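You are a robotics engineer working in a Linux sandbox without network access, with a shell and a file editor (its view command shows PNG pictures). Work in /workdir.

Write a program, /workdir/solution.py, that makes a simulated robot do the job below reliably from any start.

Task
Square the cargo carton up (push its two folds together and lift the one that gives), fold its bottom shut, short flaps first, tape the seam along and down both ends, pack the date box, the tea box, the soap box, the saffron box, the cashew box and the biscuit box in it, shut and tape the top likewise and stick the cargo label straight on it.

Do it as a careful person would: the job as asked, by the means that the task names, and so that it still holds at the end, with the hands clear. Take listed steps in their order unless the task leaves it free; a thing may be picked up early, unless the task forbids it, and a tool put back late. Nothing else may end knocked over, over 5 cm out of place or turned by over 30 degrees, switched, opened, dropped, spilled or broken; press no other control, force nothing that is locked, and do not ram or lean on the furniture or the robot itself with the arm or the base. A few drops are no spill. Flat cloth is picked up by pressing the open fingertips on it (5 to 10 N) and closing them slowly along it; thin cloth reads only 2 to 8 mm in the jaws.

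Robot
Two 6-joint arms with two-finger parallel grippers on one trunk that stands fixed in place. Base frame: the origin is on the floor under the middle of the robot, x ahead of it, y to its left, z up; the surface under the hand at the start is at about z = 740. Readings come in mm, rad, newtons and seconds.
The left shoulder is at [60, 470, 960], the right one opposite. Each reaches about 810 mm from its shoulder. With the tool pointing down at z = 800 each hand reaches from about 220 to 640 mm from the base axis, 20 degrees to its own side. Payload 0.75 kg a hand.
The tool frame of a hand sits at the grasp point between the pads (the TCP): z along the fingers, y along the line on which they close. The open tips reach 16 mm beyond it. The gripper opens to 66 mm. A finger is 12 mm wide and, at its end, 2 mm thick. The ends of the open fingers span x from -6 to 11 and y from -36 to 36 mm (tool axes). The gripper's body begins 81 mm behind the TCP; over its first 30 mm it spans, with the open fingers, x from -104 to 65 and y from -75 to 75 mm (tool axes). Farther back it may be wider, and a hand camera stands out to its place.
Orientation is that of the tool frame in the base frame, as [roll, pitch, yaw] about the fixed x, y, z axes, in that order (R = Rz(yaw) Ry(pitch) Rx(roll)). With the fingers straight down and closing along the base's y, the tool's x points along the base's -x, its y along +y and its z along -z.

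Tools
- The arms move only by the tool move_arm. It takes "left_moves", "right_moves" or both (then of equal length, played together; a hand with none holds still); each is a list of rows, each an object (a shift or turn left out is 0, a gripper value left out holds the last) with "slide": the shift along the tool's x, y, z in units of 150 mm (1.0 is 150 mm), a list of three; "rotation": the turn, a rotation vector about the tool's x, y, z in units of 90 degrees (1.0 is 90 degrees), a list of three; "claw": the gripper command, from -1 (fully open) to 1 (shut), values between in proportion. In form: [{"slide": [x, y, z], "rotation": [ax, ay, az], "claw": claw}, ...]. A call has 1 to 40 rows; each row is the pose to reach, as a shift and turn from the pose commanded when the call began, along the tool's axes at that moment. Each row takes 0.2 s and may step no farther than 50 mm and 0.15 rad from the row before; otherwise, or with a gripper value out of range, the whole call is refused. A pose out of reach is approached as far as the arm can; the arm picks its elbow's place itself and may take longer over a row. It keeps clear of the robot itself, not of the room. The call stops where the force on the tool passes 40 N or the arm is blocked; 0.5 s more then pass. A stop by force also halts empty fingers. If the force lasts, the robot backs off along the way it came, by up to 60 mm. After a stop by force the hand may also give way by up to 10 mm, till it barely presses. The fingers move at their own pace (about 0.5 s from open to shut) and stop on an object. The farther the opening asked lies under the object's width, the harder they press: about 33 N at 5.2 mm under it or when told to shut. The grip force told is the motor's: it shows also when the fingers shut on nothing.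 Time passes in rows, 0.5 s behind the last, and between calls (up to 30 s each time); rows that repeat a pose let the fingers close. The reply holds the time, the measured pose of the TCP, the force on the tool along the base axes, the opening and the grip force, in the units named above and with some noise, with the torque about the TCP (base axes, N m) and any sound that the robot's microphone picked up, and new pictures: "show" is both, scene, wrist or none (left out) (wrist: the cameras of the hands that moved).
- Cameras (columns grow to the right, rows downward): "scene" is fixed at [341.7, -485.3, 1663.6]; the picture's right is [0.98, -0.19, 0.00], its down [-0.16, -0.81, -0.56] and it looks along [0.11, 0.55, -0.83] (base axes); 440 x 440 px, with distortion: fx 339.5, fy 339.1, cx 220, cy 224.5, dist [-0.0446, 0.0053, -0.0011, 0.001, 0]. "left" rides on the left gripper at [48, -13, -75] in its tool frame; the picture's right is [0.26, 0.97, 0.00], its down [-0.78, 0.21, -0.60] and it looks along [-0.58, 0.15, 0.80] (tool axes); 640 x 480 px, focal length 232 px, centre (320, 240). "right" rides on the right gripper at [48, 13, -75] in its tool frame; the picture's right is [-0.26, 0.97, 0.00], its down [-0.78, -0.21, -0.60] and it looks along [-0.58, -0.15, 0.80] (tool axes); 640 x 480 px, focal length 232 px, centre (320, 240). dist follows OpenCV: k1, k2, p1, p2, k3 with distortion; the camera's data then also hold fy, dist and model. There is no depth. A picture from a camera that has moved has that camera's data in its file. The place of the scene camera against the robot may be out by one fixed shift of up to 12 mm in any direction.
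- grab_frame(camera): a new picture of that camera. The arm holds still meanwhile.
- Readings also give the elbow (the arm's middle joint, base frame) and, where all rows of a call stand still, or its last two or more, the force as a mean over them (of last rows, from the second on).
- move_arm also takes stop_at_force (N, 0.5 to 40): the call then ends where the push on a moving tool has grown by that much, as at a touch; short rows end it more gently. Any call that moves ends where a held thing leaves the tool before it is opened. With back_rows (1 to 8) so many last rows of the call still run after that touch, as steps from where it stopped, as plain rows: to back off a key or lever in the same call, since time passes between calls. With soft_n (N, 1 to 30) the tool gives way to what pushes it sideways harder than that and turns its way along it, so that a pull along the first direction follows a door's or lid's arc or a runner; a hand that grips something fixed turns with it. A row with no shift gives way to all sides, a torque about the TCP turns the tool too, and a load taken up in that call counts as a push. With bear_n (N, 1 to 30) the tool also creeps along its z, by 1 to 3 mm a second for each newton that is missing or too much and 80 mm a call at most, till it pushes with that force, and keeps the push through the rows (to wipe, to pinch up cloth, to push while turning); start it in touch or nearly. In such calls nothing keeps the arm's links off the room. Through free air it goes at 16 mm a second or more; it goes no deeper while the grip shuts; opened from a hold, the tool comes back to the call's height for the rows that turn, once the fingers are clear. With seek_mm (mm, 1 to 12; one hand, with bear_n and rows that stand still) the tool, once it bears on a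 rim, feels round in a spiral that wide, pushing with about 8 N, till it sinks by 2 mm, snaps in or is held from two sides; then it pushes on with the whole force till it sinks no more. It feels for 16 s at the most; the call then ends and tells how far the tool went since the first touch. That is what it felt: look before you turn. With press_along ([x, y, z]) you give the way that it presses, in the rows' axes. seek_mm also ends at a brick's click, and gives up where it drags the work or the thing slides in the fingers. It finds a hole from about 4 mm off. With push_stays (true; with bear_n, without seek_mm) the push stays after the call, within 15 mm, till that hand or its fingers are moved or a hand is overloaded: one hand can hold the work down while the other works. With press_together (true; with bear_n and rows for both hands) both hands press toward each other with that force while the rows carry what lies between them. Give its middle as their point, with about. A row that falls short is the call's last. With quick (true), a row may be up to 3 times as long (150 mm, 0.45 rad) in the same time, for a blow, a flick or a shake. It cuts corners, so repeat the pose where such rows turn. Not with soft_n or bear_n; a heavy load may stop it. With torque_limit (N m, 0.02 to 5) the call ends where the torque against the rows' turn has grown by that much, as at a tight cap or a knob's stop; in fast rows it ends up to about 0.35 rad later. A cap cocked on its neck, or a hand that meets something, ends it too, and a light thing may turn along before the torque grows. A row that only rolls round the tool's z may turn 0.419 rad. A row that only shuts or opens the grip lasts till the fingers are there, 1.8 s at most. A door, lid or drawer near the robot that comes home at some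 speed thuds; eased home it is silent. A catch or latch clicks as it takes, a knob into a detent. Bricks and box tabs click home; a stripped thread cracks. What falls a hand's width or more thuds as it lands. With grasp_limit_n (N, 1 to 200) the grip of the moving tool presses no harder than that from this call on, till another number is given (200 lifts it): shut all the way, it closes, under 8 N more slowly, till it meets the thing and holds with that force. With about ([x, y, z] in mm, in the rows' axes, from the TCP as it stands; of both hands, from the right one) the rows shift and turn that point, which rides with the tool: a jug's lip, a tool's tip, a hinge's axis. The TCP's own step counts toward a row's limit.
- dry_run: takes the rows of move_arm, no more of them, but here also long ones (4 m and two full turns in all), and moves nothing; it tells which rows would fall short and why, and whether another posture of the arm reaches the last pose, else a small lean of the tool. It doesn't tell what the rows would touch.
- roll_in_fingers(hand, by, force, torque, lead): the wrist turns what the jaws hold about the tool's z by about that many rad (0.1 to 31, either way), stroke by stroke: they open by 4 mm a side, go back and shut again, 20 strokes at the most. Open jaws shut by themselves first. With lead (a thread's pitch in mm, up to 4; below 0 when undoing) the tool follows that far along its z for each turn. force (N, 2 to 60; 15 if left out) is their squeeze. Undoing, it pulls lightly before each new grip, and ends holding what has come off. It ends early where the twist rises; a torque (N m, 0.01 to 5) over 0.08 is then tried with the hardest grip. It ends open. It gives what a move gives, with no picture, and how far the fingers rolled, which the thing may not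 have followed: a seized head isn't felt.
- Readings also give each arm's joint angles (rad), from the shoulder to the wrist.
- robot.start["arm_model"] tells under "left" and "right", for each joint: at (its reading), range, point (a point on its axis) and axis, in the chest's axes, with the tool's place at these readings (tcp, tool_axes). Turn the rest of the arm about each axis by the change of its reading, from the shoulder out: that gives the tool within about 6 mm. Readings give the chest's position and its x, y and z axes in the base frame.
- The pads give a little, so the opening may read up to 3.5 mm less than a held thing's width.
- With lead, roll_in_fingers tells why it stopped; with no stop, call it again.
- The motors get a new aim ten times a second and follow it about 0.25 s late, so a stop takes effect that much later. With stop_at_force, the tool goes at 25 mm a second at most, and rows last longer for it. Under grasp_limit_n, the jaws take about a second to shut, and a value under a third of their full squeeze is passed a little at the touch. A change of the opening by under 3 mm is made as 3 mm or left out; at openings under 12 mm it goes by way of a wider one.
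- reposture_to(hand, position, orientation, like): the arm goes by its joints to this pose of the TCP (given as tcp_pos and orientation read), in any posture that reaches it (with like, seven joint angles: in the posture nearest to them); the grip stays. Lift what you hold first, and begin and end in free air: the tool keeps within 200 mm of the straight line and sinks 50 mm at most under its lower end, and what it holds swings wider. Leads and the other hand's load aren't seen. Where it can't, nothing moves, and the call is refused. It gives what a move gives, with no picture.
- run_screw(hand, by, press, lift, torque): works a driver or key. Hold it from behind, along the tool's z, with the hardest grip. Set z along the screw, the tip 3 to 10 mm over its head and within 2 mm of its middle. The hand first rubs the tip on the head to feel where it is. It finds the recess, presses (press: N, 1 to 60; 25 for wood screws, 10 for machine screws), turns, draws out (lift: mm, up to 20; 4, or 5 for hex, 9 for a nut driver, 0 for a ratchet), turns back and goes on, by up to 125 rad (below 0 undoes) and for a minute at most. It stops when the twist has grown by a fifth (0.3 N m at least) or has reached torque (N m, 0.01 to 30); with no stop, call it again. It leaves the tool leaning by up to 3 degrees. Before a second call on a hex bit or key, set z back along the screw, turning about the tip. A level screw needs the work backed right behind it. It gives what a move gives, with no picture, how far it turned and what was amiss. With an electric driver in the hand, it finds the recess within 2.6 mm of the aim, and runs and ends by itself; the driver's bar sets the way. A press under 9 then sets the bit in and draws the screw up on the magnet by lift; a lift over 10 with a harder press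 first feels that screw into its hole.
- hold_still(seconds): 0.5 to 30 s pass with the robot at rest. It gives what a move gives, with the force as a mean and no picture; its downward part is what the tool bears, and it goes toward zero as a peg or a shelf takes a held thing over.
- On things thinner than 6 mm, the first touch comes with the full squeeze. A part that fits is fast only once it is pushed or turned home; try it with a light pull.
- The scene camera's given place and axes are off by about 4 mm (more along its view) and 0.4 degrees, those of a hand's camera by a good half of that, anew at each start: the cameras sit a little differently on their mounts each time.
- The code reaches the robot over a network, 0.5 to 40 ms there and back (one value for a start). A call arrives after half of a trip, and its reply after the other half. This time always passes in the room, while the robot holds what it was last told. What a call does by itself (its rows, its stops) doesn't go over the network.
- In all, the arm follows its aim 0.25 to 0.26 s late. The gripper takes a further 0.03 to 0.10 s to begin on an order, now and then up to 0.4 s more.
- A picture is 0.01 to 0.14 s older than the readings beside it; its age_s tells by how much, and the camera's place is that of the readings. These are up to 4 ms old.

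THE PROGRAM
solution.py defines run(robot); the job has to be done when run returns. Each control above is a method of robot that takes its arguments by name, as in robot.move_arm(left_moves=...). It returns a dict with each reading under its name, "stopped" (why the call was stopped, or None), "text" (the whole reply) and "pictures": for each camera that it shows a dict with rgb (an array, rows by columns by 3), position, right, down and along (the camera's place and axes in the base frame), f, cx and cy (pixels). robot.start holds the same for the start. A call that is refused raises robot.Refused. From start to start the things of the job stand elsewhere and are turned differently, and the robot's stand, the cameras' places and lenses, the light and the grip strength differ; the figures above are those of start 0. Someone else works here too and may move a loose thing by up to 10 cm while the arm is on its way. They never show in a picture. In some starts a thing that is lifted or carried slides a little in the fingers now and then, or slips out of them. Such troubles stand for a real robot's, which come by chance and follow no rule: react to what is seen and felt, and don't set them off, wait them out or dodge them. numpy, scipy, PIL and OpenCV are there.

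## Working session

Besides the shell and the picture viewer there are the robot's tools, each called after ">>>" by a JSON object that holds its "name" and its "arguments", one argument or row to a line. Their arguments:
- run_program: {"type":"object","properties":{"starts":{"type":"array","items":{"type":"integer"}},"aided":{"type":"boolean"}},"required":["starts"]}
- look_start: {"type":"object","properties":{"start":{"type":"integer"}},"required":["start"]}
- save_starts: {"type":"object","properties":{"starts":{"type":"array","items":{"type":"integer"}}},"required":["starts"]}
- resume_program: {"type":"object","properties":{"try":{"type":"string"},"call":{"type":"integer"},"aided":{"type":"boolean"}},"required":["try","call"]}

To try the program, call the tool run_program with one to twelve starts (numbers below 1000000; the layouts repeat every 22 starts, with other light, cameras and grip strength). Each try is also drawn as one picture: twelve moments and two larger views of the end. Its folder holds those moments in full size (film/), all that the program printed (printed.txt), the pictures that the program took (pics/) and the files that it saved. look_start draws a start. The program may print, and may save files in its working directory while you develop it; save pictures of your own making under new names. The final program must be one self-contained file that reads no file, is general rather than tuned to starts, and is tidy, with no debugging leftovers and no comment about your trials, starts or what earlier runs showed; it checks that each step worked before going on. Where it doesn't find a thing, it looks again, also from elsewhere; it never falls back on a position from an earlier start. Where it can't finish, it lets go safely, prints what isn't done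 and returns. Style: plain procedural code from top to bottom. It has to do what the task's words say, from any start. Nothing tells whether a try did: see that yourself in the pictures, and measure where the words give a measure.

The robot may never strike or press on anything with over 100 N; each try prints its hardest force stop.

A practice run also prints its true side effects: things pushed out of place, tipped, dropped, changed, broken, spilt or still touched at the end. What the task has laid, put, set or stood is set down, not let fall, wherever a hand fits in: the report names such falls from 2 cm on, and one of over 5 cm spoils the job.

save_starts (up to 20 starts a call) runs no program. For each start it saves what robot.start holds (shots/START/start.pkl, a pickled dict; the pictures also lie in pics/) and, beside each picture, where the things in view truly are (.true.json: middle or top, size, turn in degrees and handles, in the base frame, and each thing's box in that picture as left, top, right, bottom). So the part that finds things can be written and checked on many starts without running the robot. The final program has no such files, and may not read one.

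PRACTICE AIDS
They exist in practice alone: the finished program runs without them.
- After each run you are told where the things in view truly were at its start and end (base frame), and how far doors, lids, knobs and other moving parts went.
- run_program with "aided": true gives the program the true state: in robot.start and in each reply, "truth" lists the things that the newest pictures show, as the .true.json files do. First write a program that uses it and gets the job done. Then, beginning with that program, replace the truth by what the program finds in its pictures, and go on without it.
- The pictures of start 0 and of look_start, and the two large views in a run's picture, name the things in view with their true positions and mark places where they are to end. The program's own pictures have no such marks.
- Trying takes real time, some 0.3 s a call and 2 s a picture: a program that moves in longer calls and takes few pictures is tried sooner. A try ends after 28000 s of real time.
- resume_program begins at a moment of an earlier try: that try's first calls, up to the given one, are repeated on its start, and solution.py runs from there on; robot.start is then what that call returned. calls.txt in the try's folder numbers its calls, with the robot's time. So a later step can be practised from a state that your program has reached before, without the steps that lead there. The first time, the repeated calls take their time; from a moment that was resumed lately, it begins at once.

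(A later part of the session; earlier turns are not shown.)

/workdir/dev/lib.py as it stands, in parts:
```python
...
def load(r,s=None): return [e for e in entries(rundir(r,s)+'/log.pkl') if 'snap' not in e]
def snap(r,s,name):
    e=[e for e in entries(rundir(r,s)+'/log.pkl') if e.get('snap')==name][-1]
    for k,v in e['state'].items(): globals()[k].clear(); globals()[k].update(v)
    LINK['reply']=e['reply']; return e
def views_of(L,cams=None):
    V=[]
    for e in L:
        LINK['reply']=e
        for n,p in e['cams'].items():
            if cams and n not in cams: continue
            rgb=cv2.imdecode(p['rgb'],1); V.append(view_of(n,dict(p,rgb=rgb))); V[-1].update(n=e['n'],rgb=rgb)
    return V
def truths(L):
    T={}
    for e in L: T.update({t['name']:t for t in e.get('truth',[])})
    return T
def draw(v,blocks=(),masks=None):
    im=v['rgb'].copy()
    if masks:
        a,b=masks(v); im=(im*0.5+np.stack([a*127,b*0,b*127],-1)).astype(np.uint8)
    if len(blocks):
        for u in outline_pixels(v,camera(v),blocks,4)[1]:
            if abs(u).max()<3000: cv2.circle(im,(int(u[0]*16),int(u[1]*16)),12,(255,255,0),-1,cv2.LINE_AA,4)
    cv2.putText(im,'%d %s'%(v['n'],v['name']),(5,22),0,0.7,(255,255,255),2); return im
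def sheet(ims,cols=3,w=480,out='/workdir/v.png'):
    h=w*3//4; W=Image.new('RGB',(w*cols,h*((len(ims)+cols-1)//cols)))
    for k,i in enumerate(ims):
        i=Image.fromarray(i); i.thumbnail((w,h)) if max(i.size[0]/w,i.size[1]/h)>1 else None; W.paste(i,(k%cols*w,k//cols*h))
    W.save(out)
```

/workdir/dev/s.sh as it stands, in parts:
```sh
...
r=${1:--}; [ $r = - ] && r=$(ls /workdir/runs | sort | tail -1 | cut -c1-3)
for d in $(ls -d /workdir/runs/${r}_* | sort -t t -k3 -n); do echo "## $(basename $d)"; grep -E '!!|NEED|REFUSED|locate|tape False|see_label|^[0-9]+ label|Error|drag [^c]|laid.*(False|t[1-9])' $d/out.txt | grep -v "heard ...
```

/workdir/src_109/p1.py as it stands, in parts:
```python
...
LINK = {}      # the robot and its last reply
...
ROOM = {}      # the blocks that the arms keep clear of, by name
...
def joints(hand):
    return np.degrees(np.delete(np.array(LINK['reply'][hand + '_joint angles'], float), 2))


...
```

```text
truly, at the start (base frame, mm): cargo carton middle [470.0, 135.0, 742.0], turned -90.0 degrees; date box middle [479.0, 538.0, 758.0], turned 166.0 degrees; cargo carton inside top [425.0, 135.0, 828.0], turned -90.0 degrees; tea box middle [357.0, 393.0, 760.0], turned 179.0 degrees; soap box middle [395.0, 310.0, 755.0], turned -21.0 degrees; saffron box middle [651.0, 513.0, 751.0], turned -160.0 degrees; cashew box middle [545.0, 437.0, 759.0], turned -111.0 degrees; biscuit box middle [653.0, 427.0, 757.0], turned 173.0 degrees; cargo label middle [370.0, -265.0, 815.0], turned -90.0 degrees; cargo carton back bottom flap middle [376.0, -35.0, 752.0], turned to 0.0 degrees (shut 90.0, open 0.0); cargo carton right bottom flap middle [380.0, -70.0, 745.0], turned to -0.0 degrees (shut 90.0, open 0.0); cargo carton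 front bottom flap middle [376.0, 135.0, 742.0], turned to 0.0 degrees (shut 90.0, open 0.0); cargo carton left bottom flap middle [380.0, 170.0, 749.0], turned to 0.0 degrees (shut 90.0, open 0.0); cargo carton back wall middle [470.0, -35.0, 752.0], turned to 178.0 degrees (shut 90.0, open 0.0); cargo carton right wall middle [470.0, -70.0, 745.0], turned to 2.0 degrees (shut 90.0, open 0.0); cargo carton left wall middle [470.0, 170.0, 749.0], turned to 2.0 degrees (shut 90.0, open 0.0)
truly, at the end (base frame, mm): cargo carton middle [412.0, 40.0, 792.0], turned -23.0 degrees; soap box middle [410.0, -100.0, 762.0], turned -19.0 degrees; saffron box middle [443.0, -24.0, 758.0], turned 157.0 degrees; cashew box middle [407.0, -103.0, 796.0], turned -20.0 degrees; biscuit box middle [446.0, -18.0, 787.0], turned 156.0 degrees; cargo label middle [370.0, -265.0, 815.0], turned -90.0 degrees; red tape gun middle [528.0, -425.0, 769.0], turned 38.0 degrees; label feeder middle [396.0, -265.0, 777.0], turned -90.0 degrees; cargo carton back wall middle [344.0, -120.0, 792.0], turned to 90.4 degrees (shut 90.0, open 0.0); cargo carton back top flap middle [358.0, -89.0, 869.0], turned to 52.5 degrees (shut 90.0, open 0.0)
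truly, parts that move: cargo carton back bottom flap turns from 90 (shut) to 0 (open) degrees: 0 at the start, -2.6 to 90.3 on the way, 90 at the end; cargo carton right bottom flap turns from 90 (shut) to 0 (open) degrees: -0 at the start, -0 to 110.9 on the way, 89.7 at the end; cargo carton front bottom flap turns from 90 (shut) to 0 (open) degrees: 0 at the start, -1.5 to 90.3 on the way, 90 at the end; cargo carton left bottom flap turns from 90 (shut) to 0 (open) degrees: 0 at the start, 0 to 113 on the way, 89.7 at the end; cargo carton back wall turns from 90 (shut) to 0 (open) degrees: 178 at the start, 45 to 178 on the way, 90.4 at the end; cargo carton right wall turns from 90 (shut) to 0 (open) degrees: 2 at the start, 2 to 135 on the way, 89.6 at the end; cargo carton left wall turns from 90 (shut) to 0 (open) degrees: 2 at the start, 2 to 109.5 on the way, 89.6 at the end; cargo carton left top flap turns from 90 (shut) to 0 (open) degrees: 0 at the start, 0 to 113.7 on the way, 87.7 at the end
Taping is broken off, as the carton has shifted.
Taping is broken off, as the tape gun slipped.
Taping is broken off, as the carton has shifted.
Taping is broken off, as the tape gun slipped.
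Stopped, as a pose is out of reach. Not done: tape2, label, home.
The right hand is not drawn away: a pose is out of reach

start 190: the program ran to its end; ended at 2210 s after 803 calls; force stops 0; side effects: none; picture: runs/111_start190/film.png
truly, at the start (base frame, mm): cargo carton middle [513.0, 170.0, 742.0], turned -89.0 degrees; date box middle [296.0, 331.0, 758.0], turned 13.0 degrees; cargo carton inside top [468.0, 170.0, 828.0], turned -89.0 degrees; tea box middle [477.0, 539.0, 760.0], turned -108.0 degrees; soap box middle [312.0, 448.0, 755.0], turned 37.0 degrees; saffron box middle [417.0, 385.0, 751.0], turned -177.0 degrees; cashew box middle [555.0, 346.0, 759.0], turned 10.0 degrees; biscuit box middle [633.0, 425.0, 757.0], turned 176.0 degrees; cargo label middle [312.0, -309.0, 815.0], turned -67.0 degrees; cargo carton back bottom flap middle [421.0, -1.0, 752.0], turned to 0.0 degrees (shut 90.0, open 0.0); cargo carton back wall middle [515.0, 1.0, 752.0], turned to 178.0 degrees (shut 90.0, open 0.0); cargo carton left bottom flap middle [423.0, 205.0, 749.0], turned to 0.0 degrees (shut 90.0, open 0.0); cargo carton front bottom flap middle [419.0, 169.0, 742.0], turned to 0.0 degrees (shut 90.0, open 0.0); label feeder middle [336.0, -298.0, 777.0], turned -67.0 degrees; cargo carton left wall middle [513.0, 206.0, 749.0], turned to 2.0 degrees (shut 90.0, open 0.0); cargo carton back top flap middle [609.0, 2.0, 752.0], turned to 0.0 degrees (shut 90.0, open 0.0)
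truly, at the end (base frame, mm): cargo carton middle [446.0, 33.0, 792.0], turned -32.0 degrees; cargo label middle [373.0, -73.0, 845.0], turned 58.0 degrees; label feeder middle [336.0, -298.0, 777.0], turned -67.0 degrees; red tape gun middle [531.0, -322.0, 769.0], turned 74.0 degrees; cargo carton back wall middle [355.0, -115.0, 792.0], turned to 90.4 degrees (shut 90.0, open 0.0); cargo carton back top flap middle [378.0, -78.0, 843.0], turned to 90.2 degrees (shut 90.0, open 0.0); cargo carton right top flap middle [467.0, -82.0, 839.0], turned to 90.0 degrees (shut 90.0, open 0.0)
truly, parts that move: cargo carton back bottom flap turns from 90 (shut) to 0 (open) degrees: 0 at the start, -2.5 to 90.3 on the way, 90 at the end; cargo carton back wall turns from 90 (shut) to 0 (open) degrees: 178 at the start, 45 to 178 on the way, 90.4 at the end; cargo carton left bottom flap turns from 90 (shut) to 0 (open) degrees: 0 at the start, 0 to 111.4 on the way, 89.7 at the end; cargo carton front bottom flap turns from 90 (shut) to 0 (open) degrees: 0 at the start, -1.5 to 90.3 on the way, 90 at the end; cargo carton left wall turns from 90 (shut) to 0 (open) degrees: 2 at the start, 2 to 135 on the way, 89.6 at the end; cargo carton back top flap turns from 90 (shut) to 0 (open) degrees: 0 at the start, -1.6 to 90.3 on the way, 90.2 at the end; cargo carton left top flap turns from 90 (shut) to 0 (open) degrees: 0 at the start, 0 to 110 on the way, 90 at the end; cargo carton front top flap turns from 90 (shut) to 0 (open) degrees: 0 at the start, 0 to 90.3 on the way, 90.2 at the end
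Taping is broken off, as the carton has shifted.
Taping is broken off, as the tape gun slipped.
Taping is broken off, as the carton has shifted.
Taping is broken off, as the tape gun slipped.
The carton is packed, taped and labelled.

start 191: the program ran to its end; ended at 1518 s after 632 calls; force stops 0; side effects: none; picture: runs/111_start191/film.png
truly, at the start (base frame, mm): cargo carton middle [370.0, 135.0, 742.0], turned -90.0 degrees; date box middle [543.0, 393.0, 758.0], turned -116.0 degrees; cargo carton inside top [325.0, 135.0, 828.0], turned -90.0 degrees; tea box middle [430.0, 392.0, 760.0], turned 12.0 degrees; soap box middle [392.0, 303.0, 755.0], turned -179.0 degrees; saffron box middle [273.0, 359.0, 751.0], turned 15.0 degrees; cashew box middle [484.0, 522.0, 759.0], turned -122.0 degrees; biscuit box middle [263.0, 542.0, 757.0], turned -77.0 degrees; cargo label middle [270.0, -265.0, 815.0], turned -90.0 degrees; cargo carton back bottom flap middle [276.0, -35.0, 752.0], turned to 0.0 degrees (shut 90.0, open 0.0); cargo carton front bottom flap middle [276.0, 135.0, 742.0], turned to 0.0 degrees (shut 90.0, open 0.0); cargo carton left bottom flap middle [280.0, 170.0, 749.0], turned to 0.0 degrees (shut 90.0, open 0.0); cargo carton back wall middle [370.0, -35.0, 752.0], turned to 178.0 degrees (shut 90.0, open 0.0); cargo carton left wall middle [370.0, 170.0, 749.0], turned to 2.0 degrees (shut 90.0, open 0.0); cargo carton back top flap middle [464.0, -35.0, 752.0], turned to 0.0 degrees (shut 90.0, open 0.0); cargo carton front top flap middle [464.0, 135.0, 742.0], turned to 0.0 degrees (shut 90.0, open 0.0)
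truly, at the end (base frame, mm): cargo carton middle [443.0, 28.0, 792.0], turned -33.0 degrees; cargo label middle [370.0, -79.0, 845.0], turned 57.0 degrees; label feeder middle [296.0, -265.0, 777.0], turned -90.0 degrees; red tape gun middle [521.0, -371.0, 769.0], turned 82.0 degrees; cargo carton back wall middle [350.0, -119.0, 792.0], turned to 90.5 degrees (shut 90.0, open 0.0); cargo carton back top flap middle [373.0, -83.0, 843.0], turned to 90.3 degrees (shut 90.0, open 0.0); cargo carton right top flap middle [463.0, -88.0, 839.0], turned to 90.0 degrees (shut 90.0, open 0.0); cargo carton right wall middle [499.0, -111.0, 792.0], turned to 89.5 degrees (shut 90.0, open 0.0)
truly, parts that move: cargo carton back bottom flap turns from 90 (shut) to 0 (open) degrees: 0 at the start, -2.7 to 90.3 on the way, 90 at the end; cargo carton front bottom flap turns from 90 (shut) to 0 (open) degrees: 0 at the start, -1.5 to 90.3 on the way, 90 at the end; cargo carton left bottom flap turns from 90 (shut) to 0 (open) degrees: 0 at the start, 0 to 112.5 on the way, 89.7 at the end; cargo carton back wall turns from 90 (shut) to 0 (open) degrees: 178 at the start, 45 to 178 on the way, 90.5 at the end; cargo carton left wall turns from 90 (shut) to 0 (open) degrees: 2 at the start, 2 to 107.5 on the way, 89.5 at the end; cargo carton back top flap turns from 90 (shut) to 0 (open) degrees: 0 at the start, -2.2 to 90.3 on the way, 90.3 at the end; cargo carton front top flap turns from 90 (shut) to 0 (open) degrees: 0 at the start, -0.8 to 90.3 on the way, 90.2 at the end; cargo carton left top flap turns from 90 (shut) to 0 (open) degrees: 0 at the start, 0 to 113.7 on the way, 90 at the end
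Taping is broken off, as the carton has shifted.
Taping is broken off, as the carton has shifted.
The carton is packed, taped and labelled.

start 192: the program ran to its end; ended at 851 s after 318 calls; force stops 0; side effects: parcel gun is still touched; picture: runs/111_start192/film.png
truly, at the start (base frame, mm): cargo carton middle [379.0, 94.0, 742.0], turned -62.0 degrees; date box middle [321.0, 297.0, 758.0], turned -12.0 degrees; cargo carton inside top [340.0, 73.0, 828.0], turned -62.0 degrees; tea box middle [330.0, 413.0, 760.0], turned -136.0 degrees; soap box middle [448.0, 299.0, 755.0], turned 9.0 degrees; saffron box middle [430.0, 470.0, 751.0], turned -7.0 degrees; cashew box middle [532.0, 422.0, 759.0], turned -59.0 degrees; biscuit box middle [701.0, 401.0, 757.0], turned -116.0 degrees; cargo label middle [303.0, -315.0, 815.0], turned -76.0 degrees; cargo carton front bottom flap middle [296.0, 50.0, 742.0], turned to 0.0 degrees (shut 90.0, open 0.0); cargo carton left bottom flap middle [283.0, 82.0, 749.0], turned to 0.0 degrees (shut 90.0, open 0.0); cargo carton left wall middle [362.0, 125.0, 749.0], turned to 2.0 degrees (shut 90.0, open 0.0); cargo carton back bottom flap middle [377.0, -100.0, 752.0], turned to 0.0 degrees (shut 90.0, open 0.0); cargo carton back wall middle [460.0, -55.0, 752.0], turned to 178.0 degrees (shut 90.0, open 0.0); cargo carton front top flap middle [461.0, 139.0, 742.0], turned to 0.0 degrees (shut 90.0, open 0.0); cargo carton left top flap middle [441.0, 168.0, 749.0], turned to 0.0 degrees (shut 90.0, open 0.0)
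truly, at the end (base frame, mm): cargo carton middle [334.0, -112.0, 876.0], turned -34.0 degrees; date box middle [322.0, 298.0, 758.0], turned -12.0 degrees; cargo carton inside top [383.0, -40.0, 921.0], turned -34.0 degrees; tea box middle [330.0, 413.0, 760.0], turned -136.0 degrees; soap box middle [448.0, 299.0, 755.0], turned 9.0 degrees; saffron box middle [430.0, 470.0, 751.0], turned -7.0 degrees; cashew box middle [532.0, 422.0, 759.0], turned -59.0 degrees; biscuit box middle [701.0, 401.0, 757.0], turned -116.0 degrees; cargo label middle [303.0, -315.0, 815.0], turned -76.0 degrees; label feeder middle [328.0, -309.0, 777.0], turned -76.0 degrees; red tape gun middle [240.0, 259.0, 809.0], turned -30.0 degrees; cargo carton front bottom flap middle [358.0, -76.0, 927.0], turned to 90.3 degrees (shut 90.0, open 0.0); cargo carton front top flap middle [334.0, -112.0, 783.0], turned to 0.1 degrees (shut 90.0, open 0.0); cargo carton left wall middle [285.0, 27.0, 876.0], turned to 87.7 degrees (shut 90.0, open 0.0); cargo carton left bottom flap middle [319.0, 1.0, 923.0], turned to 90.0 degrees (shut 90.0, open 0.0); cargo carton right top flap middle [486.0, -111.0, 787.0], turned to 0.0 degrees (shut 90.0, open 0.0)
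truly, parts that move: cargo carton front bottom flap turns from 90 (shut) to 0 (open) degrees: 0 at the start, -1.5 to 90.3 on the way, 90.3 at the end; cargo carton left bottom flap turns from 90 (shut) to 0 (open) degrees: 0 at the start, 0 to 114.3 on the way, 90 at the end; cargo carton left wall turns from 90 (shut) to 0 (open) degrees: 2 at the start, 2 to 104.8 on the way, 87.7 at the end; cargo carton back bottom flap turns from 90 (shut) to 0 (open) degrees: 0 at the start, -2.6 to 90.3 on the way, 90.3 at the end; cargo carton back wall turns from 90 (shut) to 0 (open) degrees: 178 at the start, 45 to 178 on the way, 92.3 at the end; cargo carton front top flap turns from 90 (shut) to 0 (open) degrees: 0 at the start, 0 to 4.2 on the way, 0.1 at the end; cargo carton left top flap turns from 90 (shut) to 0 (open) degrees: 0 at the start, 0 to 0 on the way, -0 at the end; cargo carton back top flap turns from 90 (shut) to 0 (open) degrees: 0 at the start, -1.3 to 0.2 on the way, -1 at the end
Taping is broken off, as the carton has shifted.
Taping is broken off, as the tape gun was held up.
Stopped, as a pose is out of the right arm's reach. Not done: tape1, flip, pack, slide, shut2, tape2, label, home.

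start 193: the program ran to its end; ended at 1889 s after 692 calls; force stops 0; side effects: none; picture: runs/111_start193/film.png
truly, at the start (base frame, mm): cargo carton middle [470.0, 135.0, 742.0], turned -90.0 degrees; date box middle [499.0, 539.0, 758.0], turned 81.0 degrees; cargo carton inside top [425.0, 135.0, 828.0], turned -90.0 degrees; tea box middle [314.0, 501.0, 760.0], turned -101.0 degrees; soap box middle [408.0, 320.0, 755.0], turned 5.0 degrees; saffron box middle [636.0, 523.0, 751.0], turned 153.0 degrees; cashew box middle [503.0, 422.0, 759.0], turned 122.0 degrees; biscuit box middle [656.0, 339.0, 757.0], turned -107.0 degrees; cargo label middle [370.0, -265.0, 815.0], turned -90.0 degrees; cargo carton back bottom flap middle [376.0, -35.0, 752.0], turned to 0.0 degrees (shut 90.0, open 0.0); cargo carton front bottom flap middle [376.0, 135.0, 742.0], turned to 0.0 degrees (shut 90.0, open 0.0); cargo carton left bottom flap middle [380.0, 170.0, 749.0], turned to 0.0 degrees (shut 90.0, open 0.0); cargo carton back wall middle [470.0, -35.0, 752.0], turned to 178.0 degrees (shut 90.0, open 0.0); cargo carton left wall middle [470.0, 170.0, 749.0], turned to 2.0 degrees (shut 90.0, open 0.0); cargo carton back top flap middle [564.0, -35.0, 752.0], turned to 0.0 degrees (shut 90.0, open 0.0); cargo carton front top flap middle [564.0, 135.0, 742.0], turned to 0.0 degrees (shut 90.0, open 0.0)
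truly, at the end (base frame, mm): cargo carton middle [442.0, 29.0, 792.0], turned -32.0 degrees; soap box middle [416.0, -111.0, 762.0], turned -26.0 degrees; cashew box middle [405.0, -112.0, 796.0], turned -33.0 degrees; cargo label middle [370.0, -265.0, 815.0], turned -90.0 degrees; label feeder middle [396.0, -265.0, 777.0], turned -90.0 degrees; cargo carton back top flap middle [368.0, -89.0, 869.0], turned to 52.6 degrees (shut 90.0, open 0.0); cargo carton back wall middle [350.0, -118.0, 792.0], turned to 90.4 degrees (shut 90.0, open 0.0); cargo carton right top flap middle [462.0, -87.0, 841.0], turned to 87.7 degrees (shut 90.0, open 0.0); cargo carton right wall middle [499.0, -110.0, 792.0], turned to 89.6 degrees (shut 90.0, open 0.0)
truly, parts that move: cargo carton back bottom flap turns from 90 (shut) to 0 (open) degrees: 0 at the start, -2.7 to 90.3 on the way, 90 at the end; cargo carton front bottom flap turns from 90 (shut) to 0 (open) degrees: 0 at the start, -1.5 to 90.3 on the way, 90 at the end; cargo carton left bottom flap turns from 90 (shut) to 0 (open) degrees: 0 at the start, 0 to 113.9 on the way, 89.7 at the end; cargo carton back wall turns from 90 (shut) to 0 (open) degrees: 178 at the start, 45 to 178 on the way, 90.4 at the end; cargo carton left wall turns from 90 (shut) to 0 (open) degrees: 2 at the start, 2 to 108.9 on the way, 89.6 at the end; cargo carton back top flap turns from 90 (shut) to 0 (open) degrees: 0 at the start, -2.6 to 90.3 on the way, 52.6 at the end; cargo carton front top flap turns from 90 (shut) to 0 (open) degrees: 0 at the start, -0.5 to 90.3 on the way, 52.6 at the end; cargo carton left top flap turns from 90 (shut) to 0 (open) degrees: 0 at the start, 0 to 114 on the way, 87.7 at the end
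Taping is broken off, as the carton has shifted.
Taping is broken off, as the tape gun slipped.
Taping is broken off, as the carton has shifted.
Taping is broken off, as the tape gun was held up.
Stopped, as a pose is out of the right arm's reach. Not done: tape2, label, home.

start 194: the program ran to its end; ended at 1555 s after 690 calls; force stops 0; side effects: none; picture: runs/111_start194/film.png
truly, at the start (base frame, mm): cargo carton middle [383.0, 102.0, 742.0], turned -86.0 degrees; date box middle [331.0, 334.0, 758.0], turned 96.0 degrees; cargo carton inside top [339.0, 99.0, 828.0], turned -86.0 degrees; tea box middle [611.0, 442.0, 760.0], turned 66.0 degrees; soap box middle [308.0, 450.0, 755.0], turned -153.0 degrees; saffron box middle [509.0, 341.0, 751.0], turned -74.0 degrees; cashew box middle [619.0, 306.0, 759.0], turned 99.0 degrees; biscuit box middle [453.0, 475.0, 757.0], turned -20.0 degrees; cargo label middle [292.0, -286.0, 815.0], turned -101.0 degrees; cargo carton back wall middle [394.0, -68.0, 752.0], turned to 178.0 degrees (shut 90.0, open 0.0); cargo carton back bottom flap middle [300.0, -74.0, 752.0], turned to 0.0 degrees (shut 90.0, open 0.0); cargo carton right bottom flap middle [306.0, -109.0, 745.0], turned to -0.0 degrees (shut 90.0, open 0.0); cargo carton back top flap middle [488.0, -62.0, 752.0], turned to 0.0 degrees (shut 90.0, open 0.0); cargo carton front bottom flap middle [289.0, 96.0, 742.0], turned to 0.0 degrees (shut 90.0, open 0.0); cargo carton left wall middle [381.0, 137.0, 749.0], turned to 2.0 degrees (shut 90.0, open 0.0); cargo carton left bottom flap middle [291.0, 131.0, 749.0], turned to 0.0 degrees (shut 90.0, open 0.0)
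truly, at the end (base frame, mm): cargo label middle [387.0, -80.0, 845.0], turned 57.0 degrees; label feeder middle [318.0, -291.0, 777.0], turned -101.0 degrees; red tape gun middle [527.0, -394.0, 769.0], turned 88.0 degrees; cargo carton back wall middle [361.0, -117.0, 792.0], turned to 90.5 degrees (shut 90.0, open 0.0); cargo carton back top flap middle [384.0, -81.0, 843.0], turned to 90.2 degrees (shut 90.0, open 0.0); cargo carton right top flap middle [474.0, -87.0, 839.0], turned to 90.0 degrees (shut 90.0, open 0.0); cargo carton right wall middle [510.0, -110.0, 792.0], turned to 89.5 degrees (shut 90.0, open 0.0)
truly, parts that move: cargo carton back wall turns from 90 (shut) to 0 (open) degrees: 178 at the start, 45 to 178 on the way, 90.5 at the end; cargo carton back bottom flap turns from 90 (shut) to 0 (open) degrees: 0 at the start, -2.6 to 90.3 on the way, 90 at the end; cargo carton right bottom flap turns from 90 (shut) to 0 (open) degrees: -0 at the start, -0 to 111.4 on the way, 89.7 at the end; cargo carton back top flap turns from 90 (shut) to 0 (open) degrees: 0 at the start, -1.6 to 90.3 on the way, 90.2 at the end; cargo carton front bottom flap turns from 90 (shut) to 0 (open) degrees: 0 at the start, -1.5 to 90.3 on the way, 90 at the end; cargo carton left wall turns from 90 (shut) to 0 (open) degrees: 2 at the start, 2 to 110.2 on the way, 89.5 at the end; cargo carton left bottom flap turns from 90 (shut) to 0 (open) degrees: 0 at the start, 0 to 112.8 on the way, 89.7 at the end; cargo carton left top flap turns from 90 (shut) to 0 (open) degrees: 0 at the start, 0 to 115 on the way, 90 at the end
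Taping is broken off, as the carton has shifted.
Taping is broken off, as the tape gun slipped.
Taping is broken off, as the carton has shifted.
The carton is packed, taped and labelled.

start 195: the program ran to its end; ended at 1546 s after 663 calls; force stops 0; side effects: none; picture: runs/111_start195/film.png
truly, at the start (base frame, mm): cargo carton middle [431.0, 49.0, 742.0], turned -86.0 degrees; date box middle [582.0, 430.0, 758.0], turned 165.0 degrees; cargo carton inside top [387.0, 46.0, 828.0], turned -86.0 degrees; tea box middle [388.0, 330.0, 760.0], turned 153.0 degrees; soap box middle [521.0, 283.0, 755.0], turned -1.0 degrees; saffron box middle [428.0, 425.0, 751.0], turned 74.0 degrees; cashew box middle [697.0, 258.0, 759.0], turned 9.0 degrees; biscuit box middle [639.0, 337.0, 757.0], turned 14.0 degrees; cargo label middle [377.0, -334.0, 815.0], turned -95.0 degrees; cargo carton back bottom flap middle [350.0, -127.0, 752.0], turned to 0.0 degrees (shut 90.0, open 0.0); cargo carton front bottom flap middle [338.0, 42.0, 742.0], turned to 0.0 degrees (shut 90.0, open 0.0); cargo carton left bottom flap middle [339.0, 78.0, 749.0], turned to 0.0 degrees (shut 90.0, open 0.0); cargo carton left wall middle [429.0, 84.0, 749.0], turned to 2.0 degrees (shut 90.0, open 0.0); cargo carton back wall middle [444.0, -120.0, 752.0], turned to 178.0 degrees (shut 90.0, open 0.0); cargo carton left top flap middle [518.0, 91.0, 749.0], turned to 0.0 degrees (shut 90.0, open 0.0); cargo carton front top flap middle [525.0, 56.0, 742.0], turned to 0.0 degrees (shut 90.0, open 0.0)
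truly, at the end (base frame, mm): cargo label middle [372.0, -87.0, 845.0], turned 57.0 degrees; label feeder middle [403.0, -336.0, 777.0], turned -95.0 degrees; cargo carton back wall middle [352.0, -123.0, 792.0], turned to 90.5 degrees (shut 90.0, open 0.0); cargo carton back top flap middle [375.0, -87.0, 843.0], turned to 90.2 degrees (shut 90.0, open 0.0); cargo carton right top flap middle [464.0, -93.0, 839.0], turned to 89.9 degrees (shut 90.0, open 0.0); red tape gun middle [628.0, -450.0, 769.0], turned 71.0 degrees; cargo carton right wall middle [501.0, -116.0, 792.0], turned to 89.5 degrees (shut 90.0, open 0.0)
truly, parts that move: cargo carton back bottom flap turns from 90 (shut) to 0 (open) degrees: 0 at the start, -2.4 to 90.3 on the way, 90 at the end; cargo carton front bottom flap turns from 90 (shut) to 0 (open) degrees: 0 at the start, -1.5 to 90.3 on the way, 90 at the end; cargo carton left bottom flap turns from 90 (shut) to 0 (open) degrees: 0 at the start, 0 to 106.6 on the way, 89.7 at the end; cargo carton left wall turns from 90 (shut) to 0 (open) degrees: 2 at the start, 2 to 107.6 on the way, 89.5 at the end; cargo carton back wall turns from 90 (shut) to 0 (open) degrees: 178 at the start, 45 to 178 on the way, 90.5 at the end; cargo carton left top flap turns from 90 (shut) to 0 (open) degrees: 0 at the start, 0 to 108.1 on the way, 89.9 at the end; cargo carton front top flap turns from 90 (shut) to 0 (open) degrees: 0 at the start, 0 to 90.3 on the way, 90.2 at the end; cargo carton back top flap turns from 90 (shut) to 0 (open) degrees: 0 at the start, -2 to 90.3 on the way, 90.2 at the end
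Taping is broken off, as the carton has shifted.
Taping is broken off, as the carton has shifted.
The carton is packed, taped and labelled.

start 198: the program ran to its end; ended at 1546 s after 662 calls; force stops 0; side effects: none; picture: runs/111_start198/film.png
truly, at the start (base frame, mm): cargo carton middle [427.0, 107.0, 742.0], turned -73.0 degrees; date box middle [347.0, 339.0, 758.0], turned -76.0 degrees; cargo carton inside top [385.0, 94.0, 828.0], turned -73.0 degrees; tea box middle [352.0, 494.0, 760.0], turned -90.0 degrees; soap box middle [657.0, 161.0, 755.0], turned 98.0 degrees; saffron box middle [480.0, 331.0, 751.0], turned -47.0 degrees; cashew box middle [605.0, 279.0, 759.0], turned 175.0 degrees; biscuit box middle [533.0, 547.0, 757.0], turned 87.0 degrees; cargo label middle [360.0, -310.0, 815.0], turned -65.0 degrees; cargo carton back bottom flap middle [387.0, -83.0, 752.0], turned to 0.0 degrees (shut 90.0, open 0.0); cargo carton front bottom flap middle [338.0, 80.0, 742.0], turned to 0.0 degrees (shut 90.0, open 0.0); cargo carton left bottom flap middle [331.0, 115.0, 749.0], turned to 0.0 degrees (shut 90.0, open 0.0); cargo carton right bottom flap middle [401.0, -115.0, 745.0], turned to -0.0 degrees (shut 90.0, open 0.0); cargo carton back wall middle [477.0, -55.0, 752.0], turned to 178.0 degrees (shut 90.0, open 0.0); cargo carton left wall middle [417.0, 141.0, 749.0], turned to 2.0 degrees (shut 90.0, open 0.0); cargo carton right wall middle [487.0, -89.0, 745.0], turned to 2.0 degrees (shut 90.0, open 0.0)
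truly, at the end (base frame, mm): cargo label middle [377.0, -80.0, 845.0], turned 58.0 degrees; label feeder middle [383.0, -299.0, 777.0], turned -65.0 degrees; cargo carton back wall middle [350.0, -115.0, 792.0], turned to 90.4 degrees (shut 90.0, open 0.0); cargo carton back top flap middle [374.0, -79.0, 843.0], turned to 90.3 degrees (shut 90.0, open 0.0); cargo carton right top flap middle [463.0, -84.0, 839.0], turned to 90.0 degrees (shut 90.0, open 0.0); cargo carton right wall middle [499.0, -107.0, 792.0], turned to 89.6 degrees (shut 90.0, open 0.0)
truly, parts that move: cargo carton back bottom flap turns from 90 (shut) to 0 (open) degrees: 0 at the start, -2.5 to 90.3 on the way, 90 at the end; cargo carton front bottom flap turns from 90 (shut) to 0 (open) degrees: 0 at the start, -1.5 to 90.3 on the way, 90 at the end; cargo carton left bottom flap turns from 90 (shut) to 0 (open) degrees: 0 at the start, 0 to 113.8 on the way, 89.7 at the end; cargo carton right bottom flap turns from 90 (shut) to 0 (open) degrees: -0 at the start, -0 to 110.8 on the way, 89.7 at the end; cargo carton back wall turns from 90 (shut) to 0 (open) degrees: 178 at the start, 45 to 178 on the way, 90.4 at the end; cargo carton left wall turns from 90 (shut) to 0 (open) degrees: 2 at the start, 2 to 107.6 on the way, 89.6 at the end; cargo carton right wall turns from 90 (shut) to 0 (open) degrees: 2 at the start, 2 to 135 on the way, 89.6 at the end; cargo carton left top flap turns from 90 (shut) to 0 (open) degrees: 0 at the start, 0 to 112.2 on the way, 90 at the end
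Taping is broken off, as the carton has shifted.
Taping is broken off, as the carton has shifted.
The carton is packed, taped and labelled.

start 199: the program ran to its end; ended at 1800 s after 755 calls; force stops 0; side effects: none; picture: runs/111_start199/film.png
truly, at the start (base frame, mm): date box middle [340.0, 359.0, 758.0], turned -89.0 degrees; cargo carton inside top [386.0, 127.0, 828.0], turned -99.0 degrees; tea box middle [338.0, 503.0, 760.0], turned 104.0 degrees; soap box middle [477.0, 490.0, 755.0], turned -65.0 degrees; saffron box middle [623.0, 468.0, 751.0], turned 160.0 degrees; cashew box middle [508.0, 305.0, 759.0], turned 14.0 degrees; biscuit box middle [724.0, 366.0, 757.0], turned -143.0 degrees; cargo label middle [371.0, -295.0, 815.0], turned -60.0 degrees; cargo carton back bottom flap middle [311.0, -34.0, 752.0], turned to 0.0 degrees (shut 90.0, open 0.0); cargo carton back wall middle [404.0, -48.0, 752.0], turned to 178.0 degrees (shut 90.0, open 0.0); cargo carton front bottom flap middle [337.0, 134.0, 742.0], turned to 0.0 degrees (shut 90.0, open 0.0); cargo carton left bottom flap middle [346.0, 168.0, 749.0], turned to 0.0 degrees (shut 90.0, open 0.0); cargo carton back top flap middle [497.0, -62.0, 752.0], turned to 0.0 degrees (shut 90.0, open 0.0); cargo carton left wall middle [435.0, 155.0, 749.0], turned to 2.0 degrees (shut 90.0, open 0.0); label feeder middle [393.0, -282.0, 777.0], turned -60.0 degrees; cargo carton front top flap middle [522.0, 106.0, 742.0], turned to 0.0 degrees (shut 90.0, open 0.0)
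truly, at the end (base frame, mm): cargo label middle [385.0, -80.0, 845.0], turned 57.0 degrees; label feeder middle [393.0, -282.0, 777.0], turned -60.0 degrees; cargo carton back wall middle [358.0, -118.0, 792.0], turned to 90.4 degrees (shut 90.0, open 0.0); cargo carton back top flap middle [382.0, -82.0, 843.0], turned to 90.2 degrees (shut 90.0, open 0.0); cargo carton right top flap middle [471.0, -88.0, 839.0], turned to 89.9 degrees (shut 90.0, open 0.0); red tape gun middle [626.0, -361.0, 769.0], turned 65.0 degrees; cargo carton right wall middle [507.0, -111.0, 792.0], turned to 89.6 degrees (shut 90.0, open 0.0)
truly, parts that move: cargo carton back bottom flap turns from 90 (shut) to 0 (open) degrees: 0 at the start, -2.6 to 90.3 on the way, 90 at the end; cargo carton back wall turns from 90 (shut) to 0 (open) degrees: 178 at the start, 45 to 178 on the way, 90.4 at the end; cargo carton front bottom flap turns from 90 (shut) to 0 (open) degrees: 0 at the start, -1.4 to 90.3 on the way, 90 at the end; cargo carton left bottom flap turns from 90 (shut) to 0 (open) degrees: 0 at the start, 0 to 109 on the way, 89.7 at the end; cargo carton back top flap turns from 90 (shut) to 0 (open) degrees: 0 at the start, -1.5 to 90.3 on the way, 90.2 at the end; cargo carton left wall turns from 90 (shut) to 0 (open) degrees: 2 at the start, 2 to 108 on the way, 89.6 at the end; cargo carton front top flap turns from 90 (shut) to 0 (open) degrees: 0 at the start, -1 to 90.3 on the way, 90.2 at the end; cargo carton left top flap turns from 90 (shut) to 0 (open) degrees: 0 at the start, 0 to 112.1 on the way, 89.9 at the end
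Taping is broken off, as the carton has shifted.
Taping is broken off, as the tape gun slipped.
Taping is broken off, as the carton has shifted.
Taping is broken off, as the tape gun slipped.
The carton is packed, taped and labelled.
```

```bash
cd /workdir; for s in 170 189 192 193; do echo "## $s"; grep -E '!!|NEED|REFUSED|locate|tape (False|True)|drag|==' runs/111_start$s/out.txt | grep -v "heard: snap$\|locate carton" | sed 's/; the commanded pose is now the measured one//; s/out of reach, approached as far as the arm can/OOR/; s/the held thing left the tool/LEFT/' | tail -16 | cut -c1-190; done
```

```text
## 170
282 !! DROP lay_tape/travel/emulate:2214 23 33 [ 604.2 -319.6 1080.4]
282 NEED tape_seam/lay_tape/need:2112 the tape gun slipped
285 !! park/travel/travel:486 None left hand OOR: row 17 (row 17: the arm can't take that pose from this posture; short by 11.0 mm and 0.07 rad)
292 locate gun lie 0 [ 645.  -373.1  105.6] off 83 err [-0.9  3.5  0.6] calls 2
310 tape False [0.0, 0.12, 0.0, 0.0, 0.0, 0.1, 0.01, 0.0, 0.0]
310 drag gun [ 645.  -373.1  105.6] [ 605.  -373.1  105.6]
321 locate gun lie 0 [ 619.9 -365.4  119.2] off 21 err [-1.2  2.1  0.2] calls 2
321 drag gun [ 619.9 -365.4  119.2] [ 619.9 -365.4   69.6]
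332 locate gun lie 0 [ 673.7 -369.1   49. ] off 58 err [3.5 2.2 1. ] calls 2
343 !! lay_tape/travel/travel:486 stopped in row 32 (right hand): LEFT heard: thud
343 NEED tape_seam/lay_tape/need:2112 the tape gun slipped
359 locate gun lie 2 [ 807.6 -208.2  149.2] off inf err [14.9 11.  13.2] calls 9
377 tape False [0.0, 0.03, 0.0, 0.0, 0.0, 0.03, 0.0, 0.0, 0.0]
377 drag gun [ 807.6 -208.2  149.2] [ 851.2 -135.3  149.2]
377 NEED travel/travel/need:2112 a pose is out of the right arm's reach
383 == end 1284 s, cpu 647
## 189
637 !! put_gun_down/travel/travel:486 stopped in row 15 (right hand): LEFT heard: thud
641 locate gun lie 0 [ 709.7 -212.5  110.7] off 114 err [-3.8  2.9 -0.3] calls 0
659 tape False [0.0, 0.0, 0.0, 0.0, 0.0, 0.0, 0.0, 0.0, 0.0]
659 drag gun [ 709.7 -212.5  110.7] [ 589.7 -212.5  110.7]
668 locate gun lie 0 [ 630.2 -223.7   68.9] off 59 err [2.4 4.2 0.9] calls 0
668 drag gun [ 630.2 -223.7   68.9] [ 589.7 -212.5   68.9]
690 !! DROP lay_tape/travel/emulate:2214 11 31 [ 586.7 -276.   966. ]
690 NEED tape_seam/lay_tape/need:2112 the tape gun slipped
699 locate gun lie 1 [ 504.3 -358.7   71.3] off inf err [ 0.9  3.4 -0.7] calls 2
717 tape False [0.0, 0.02, 0.0, 0.0, 0.0, 0.03, 0.0, 0.0, 0.0]
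717 drag gun [ 504.3 -358.7   71.3] [ 524.3 -358.7   71.3]
726 drag gun [ 522.2 -360.8   71.1] [ 522.2 -360.8   35.3]
735 locate gun lie 1 [ 521.1 -366.9   35.1] off 6 err [ 5.2  3.9 -0.9] calls 0
744 NEED roll_gun_over/draw_back/need:2112 a pose is out of reach
748 NEED let_go/draw_back/need:2112 a pose is out of reach
748 == end 2143 s, cpu 883
## 192
144 == tape1 320 s
144 !! DISPLACE [-42.2  35.  -10. ]
157 !! slid [358.5  -9.2 136.7] (array([356.8,  -5. , 136. ]),) cargo carton [281.0, -67.0, 876.0] y-44 t90 (0 ago)
165 !! tape_seam/tape_seam/take_gun:1566 stopped in row 4 (right hand): LEFT 
166 !! tape_seam/tape_seam/take_gun:1567 stopped in row 2 (right hand): LEFT 
184 NEED tape_seam/lay_tape/need:2112 the carton has shifted
194 locate gun lie 0 [ 553.1 -354.5   71.8] off 6 err [2.1 2.4 0.8] calls 0
212 tape False [0.0, 0.08, 0.0, 0.0, 0.0, 0.11, 0.13, 0.0, 0.0]
225 !! slid [399.  -42.9 146.9] (array([399., -40., 146.]),) cargo carton [332.0, -111.0, 876.0] y-34 t90 (0 ago)
260 !! tape_seam/tape_seam/lay_tape:1650 stopped in row 1 (right hand): LEFT heard: snap, thud
260 NEED tape_seam/lay_tape/need:2112 the tape gun was held up
294 locate gun lie 2 [211. 317. -60.] off inf err [-44.1 112.2 -30. ] calls 27
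312 tape False [0.77, 0.91, 0.91, 0.91, 0.0, 0.76, 0.91, 0.91, 0.91, 0.0, 0.0]
312 drag gun [211. 317. -60.] [137.4 274.5 -60. ]
312 NEED travel/travel/need:2112 a pose is out of the right arm's reach
318 == end 851 s, cpu 260
## 193
560 == tape2 1477 s
560 !! DISPLACE [-25.7 -19.   11. ]
573 !! slid [376.5 -63.8 158. ] (array([373.3, -59. , 157. ]),) cargo carton [404.0, 17.0, 792.0] y-22 t90 (0 ago)
579 locate gun lie 0 [ 626.  -337.    82.3] off 2 err [3.  3.9 0.3] calls 2
592 NEED tape_seam/lay_tape/need:2112 the carton has shifted
602 locate gun lie 0 [ 626.5 -338.8   82.5] off 7 err [2.  2.1 0.5] calls 0
620 tape False [0.0, 0.1, 0.0, 0.0, 0.0, 0.16, 0.03, 0.0, 0.0]
633 !! slid [400.  -44.2 148. ] (array([399., -40., 146.]),) cargo carton [442.0, 29.0, 792.0] y-32 t90 (0 ago)
638 locate gun lie 0 [ 627.7 -337.4   82.4] off 2 err [3.  3.5 0.4] calls 2
659 !! tape_seam/tape_seam/lay_tape:1638 stopped in row 13 (right hand): LEFT 
659 NEED tape_seam/lay_tape/need:2112 the tape gun was held up
668 locate gun lie 1 [742.5 -30.1 -89.2] off inf err [-2.2 -5.5  0.8] calls 2
686 tape False [0.0, 0.11, 0.0, 0.0, 0.0, 0.11, 0.16, 0.0, 0.0]
686 drag gun [742.5 -30.1 -89.2] [ 662.5 -150.1  -89.2]
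686 NEED travel/travel/need:2112 a pose is out of the right arm's reach
692 == end 1889 s, cpu 627
```

```bash
cd /workdir; for d in runs/*/; do [ -f $d/out.txt ] || continue; r=$(basename $d); n=${r%%_*}; [ $((10#$n)) -ge 80 ] || continue; awk -v r=$r '/left the tool/ && /right hand/ && /lay_tape|put_gun_down|take_gun/ {split($3,a,"/"); ev=r" "$1" "a[1]"/"a[length(a)]" row"$7; if ($0 ~ /thud/) ev=ev" thud"; if (p) print p; p=ev} /locate gun/ && p {print p, $4,$5,$6,$7,$8,$9; p=""} END{if(p)print p}' $d/out.txt; done | cut -c1-130; echo; for n in $(seq 80 111); do n=$(printf %03d $n); c=$(ls -d runs/${n}_* 2>/dev/null | wc -l); [ $c -gt 1 ] && echo -n "$n:$c/$(grep -l 'labelled' runs/${n}_*/printed.txt | wc -l)/$(grep -l 'broken off' runs/${n}_*/printed.txt | wc -l) "; done
```

```text
083_start1 156 tape_seam/take_gun:1345 row5 [ 605.8 -461.1 63.6] off 15
085_start1 397 tape_seam/travel:461 row27 thud
085_start4 376 tape_seam/take_gun:1375 row4 [ 553.1 -464.4 76.8] off 23
086_start7 150 tape_and_drop/take_gun:1388 row5 [ 540. -486.8 79.4] off 19
088_start28 148 tape_seam/take_gun:1397 row2 [ 534.7 -464.7 82.1] off 8
088_start28 430 tape_seam/put_gun_down:1415 row5 [ 663.1 -494.6 105.7] off 135
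089_start41 409 tape_seam/take_gun:1462 row10 [ 600.9 -443.8 90.4] off 45
089_start53 167 tape_seam/travel:481 row13 [ 609.2 -387.2 119.3] off inf
090_start53 204 tape_seam/take_gun:1481 row4 [206.7 150.5 273.3] off inf err
092_start88 256 lay_tape/travel:481 row24 thud [ 603.8 -283.2 109.3] off inf
097_start104 153 lay_tape/travel:481 row21 thud [ 607.3 -443.9 171.1] off inf
097_start110 180 lay_tape/travel:481 row21 thud [ 651.6 -325.7 134.9] off inf
097_start111 160 tape_seam/take_gun:1529 row11 [ 684. -375.4 91.8] off 76
100_start121 435 tape_seam/take_gun:1531 row6 [ 621. -364.5 69.1] off 21
100_start128 572 tape_seam/travel:481 row24 [ 528.6 -565.9 -130.3] off inf
100_start133 185 tape_seam/put_gun_down:1551 row5 [ 639.6 -343.5 68. ] off
104_start141 160 tape_seam/travel:481 row14 thud [ 604.8 -423.4 131.3] off inf
104_start141 264 tape_seam/travel:481 row21 [ 709.3 -329.7 80.2] off 142
104_start141 327 tape_seam/travel:481 row29 thud [ 644.4 -135.8 149.5] off 182
104_start143 153 tape_seam/travel:481 row7 [ 661.8 -393.6 111.7] off 111
104_start145 437 tape_seam/travel:481 row40 [ 645.6 -332.7 107.4] off 40
104_start149 152 tape_seam/travel:481 row11 [ 677.9 -304. 130.2] off 106
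105_start110 169 tape_seam/take_gun:1533 row10 [ 705. -380.9 79.3] off inf
106_start128 419 put_gun_down/travel:481 row37 lie 1 [ 470.7 -521.1 145.9]
106_start88 229 tape_seam/take_gun:1543 row5 lie 0 [ 670.2 -359.8 73.8]
108_start158 533 tape_seam/travel:481 row18 lie 2 [ 571. -349.5 76.
109_start170 154 lay_tape/travel:486 row28 thud lie 4 [ 579.2 -237.8 120.9]
109_start170 287 lay_tape/travel:486 row26 thud lie 1 [ 496.1 -308.4 114.5]
109_start170 386 lay_tape/travel:486 row26 thud lie 1 [ 450.5 -240.2 93.5]
109_start179 151 lay_tape/travel:486 row23 thud lie 1 [ 502.8 -395.1 147.1]
109_start179 305 lay_tape/travel:486 row14 lie 0 [ 636.4 -447.7 127.9]
111_start170 174 put_gun_down/travel:486 row23 thud lie 1 [ 549.4 -414.2 134.7]
111_start170 343 lay_tape/travel:486 row32 thud lie 2 [ 807.6 -208.2 149.2]
111_start179 165 tape_seam/take_gun:1567 row11 lie 0 [ 527. -353. 86.5]
111_start189 174 put_gun_down/travel:486 row24 thud lie 1 [ 639.7 -409.8 128.1]
111_start189 612 tape_seam/take_gun:1567 row9 lie 0 [ 618.3 -366.3 54.3]
111_start189 637 put_gun_down/travel:486 row15 thud lie 0 [ 709.7 -212.5 110.7]
111_start192 165 tape_seam/take_gun:1566 row4
111_start192 166 tape_seam/take_gun:1567 row2 lie 0 [ 553.1 -354.5 71.8]
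111_start192 260 tape_seam/lay_tape:1650 row1 thud lie 2 [211. 317. -60.] off
111_start193 659 tape_seam/lay_tape:1638 row13 lie 1 [742.5 -30.1 -89.2] off

081:10/0/0 082:3/0/0 083:5/0/0 084:5/0/0 085:8/5/0 086:12/0/0 087:3/0/0 088:12/8/0 089:12/10/1 090:12/0/12 091:12/0/8 092:10/0/10 093:5/0/5 094:3/0/3 095:2/0/2 096:12/12/0 097:8/0/2 099:12/11/0 100:12/11/1 104:12/12/3 105:8/0/6 106:12/0/12 107:12/12/0 108:12/12/1 109:12/0/2 111:12/8/12 
```

```bash
cd /workdir; cat > /tmp/g.py <<'EOF'
exec(open('/workdir/dev/lib.py').read())
L=load('111',189)
for e in L:
    if 737<=e['n']<=746 and e['call']=='move_arm':
        LINK['reply']=e; print(e['n'],e['tag'][-40:],joints('right'),np.array(e['right_tcp_pos']),e['stopped'])
for s,n in ((170,359),(193,668),(192,294)):
    L=load('111',s); print(s,{k:v for k,v in truths([e for e in L if e['n']<=n+20])['red tape gun'].items() if k in('centre','yaw','tilt','handles')})
ims=[]
for s,a,b in ((170,345,359),(193,662,668),(192,262,294)):
    L=load('111',s); snap('111',s,'end')
    V=views_of([e for e in L if a<=e['n']<=b and e['cams']])
    print(s,[(v['n'],v['name']) for v in V])
    ims+=[draw(v,ROOM['gun']) for v in ([v for v in V if v['name']=='scene'][-1:]+[v for v in V if v['name']!='scene'][-1:])]
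sheet(ims,3,520)
EOF
python /tmp/g.py
```

```text
739 tape_seam/tape_seam/take_gun:1556 [ -3.5  16.8 142.4 116.9  28.5  30. ] [ 416.9 -406.4  800.7] None
740 tape_seam/tape_seam/take_gun:1557 [ -1.4  24.9 139.4 127.   30.6  20.8] [ 429.1 -397.7  769.5] None
741 tape_seam/tape_seam/take_gun:1559 [ -1.3  25.2 139.3 128.5  31.1  19.3] [ 430.5 -397.7  769. ] None
742 tape_seam/take_gun/roll_gun_over:1519 [-20.3  38.3 118.4  92.9  83.2 164.5] [ 475.9 -412.6  865.2] None
743 tape_seam/take_gun/roll_gun_over:1521 [-20.5  38.5 118.4  93.3  83.5 164. ] [ 476.6 -413.8  865.6] None
744 tape_seam/take_gun/roll_gun_over:1522 [-40.4  36.3 117.4  74.9  92.1 166.8] [ 420.  -523.2  881. ] None
745 let_go:2046 [-40.4  36.3 117.3  74.8  92.2 166.8] [ 420.  -523.4  881.3] None
746 let_go/draw_back:497 [-40.5  36.3 117.3  74.8  92.2 166.8] [ 419.9 -523.7  881.7] None
170 {'centre': [814.0, -227.0, 793.0], 'yaw': 136.0, 'tilt': 58, 'handles': [[887.0, -285.0, 777.0]]}
193 {'centre': [753.0, 5.0, 767.0], 'yaw': -91.0, 'tilt': 175, 'handles': [[772.0, 98.0, 761.0]]}
192 {'centre': [240.0, 260.0, 809.0], 'yaw': -30.0, 'tilt': 147, 'handles': [[177.0, 315.0, 854.0]]}
170 [(349, 'scene'), (350, 'right'), (352, 'right'), (354, 'right'), (356, 'right'), (358, 'right'), (359, 'scene')]
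193 [(665, 'scene'), (666, 'right'), (668, 'right')]
192 [(266, 'scene'), (267, 'right'), (269, 'right'), (271, 'right'), (273, 'right'), (275, 'right'), (276, 'scene'), (278, 'right'), (280, 'right'), (282, 'right'), (284, 'right'), (285, 'scene'), (287, 'right'), (289, 'right'), (291, 'right'), (293, 'right'), (294, 'scene')]
```

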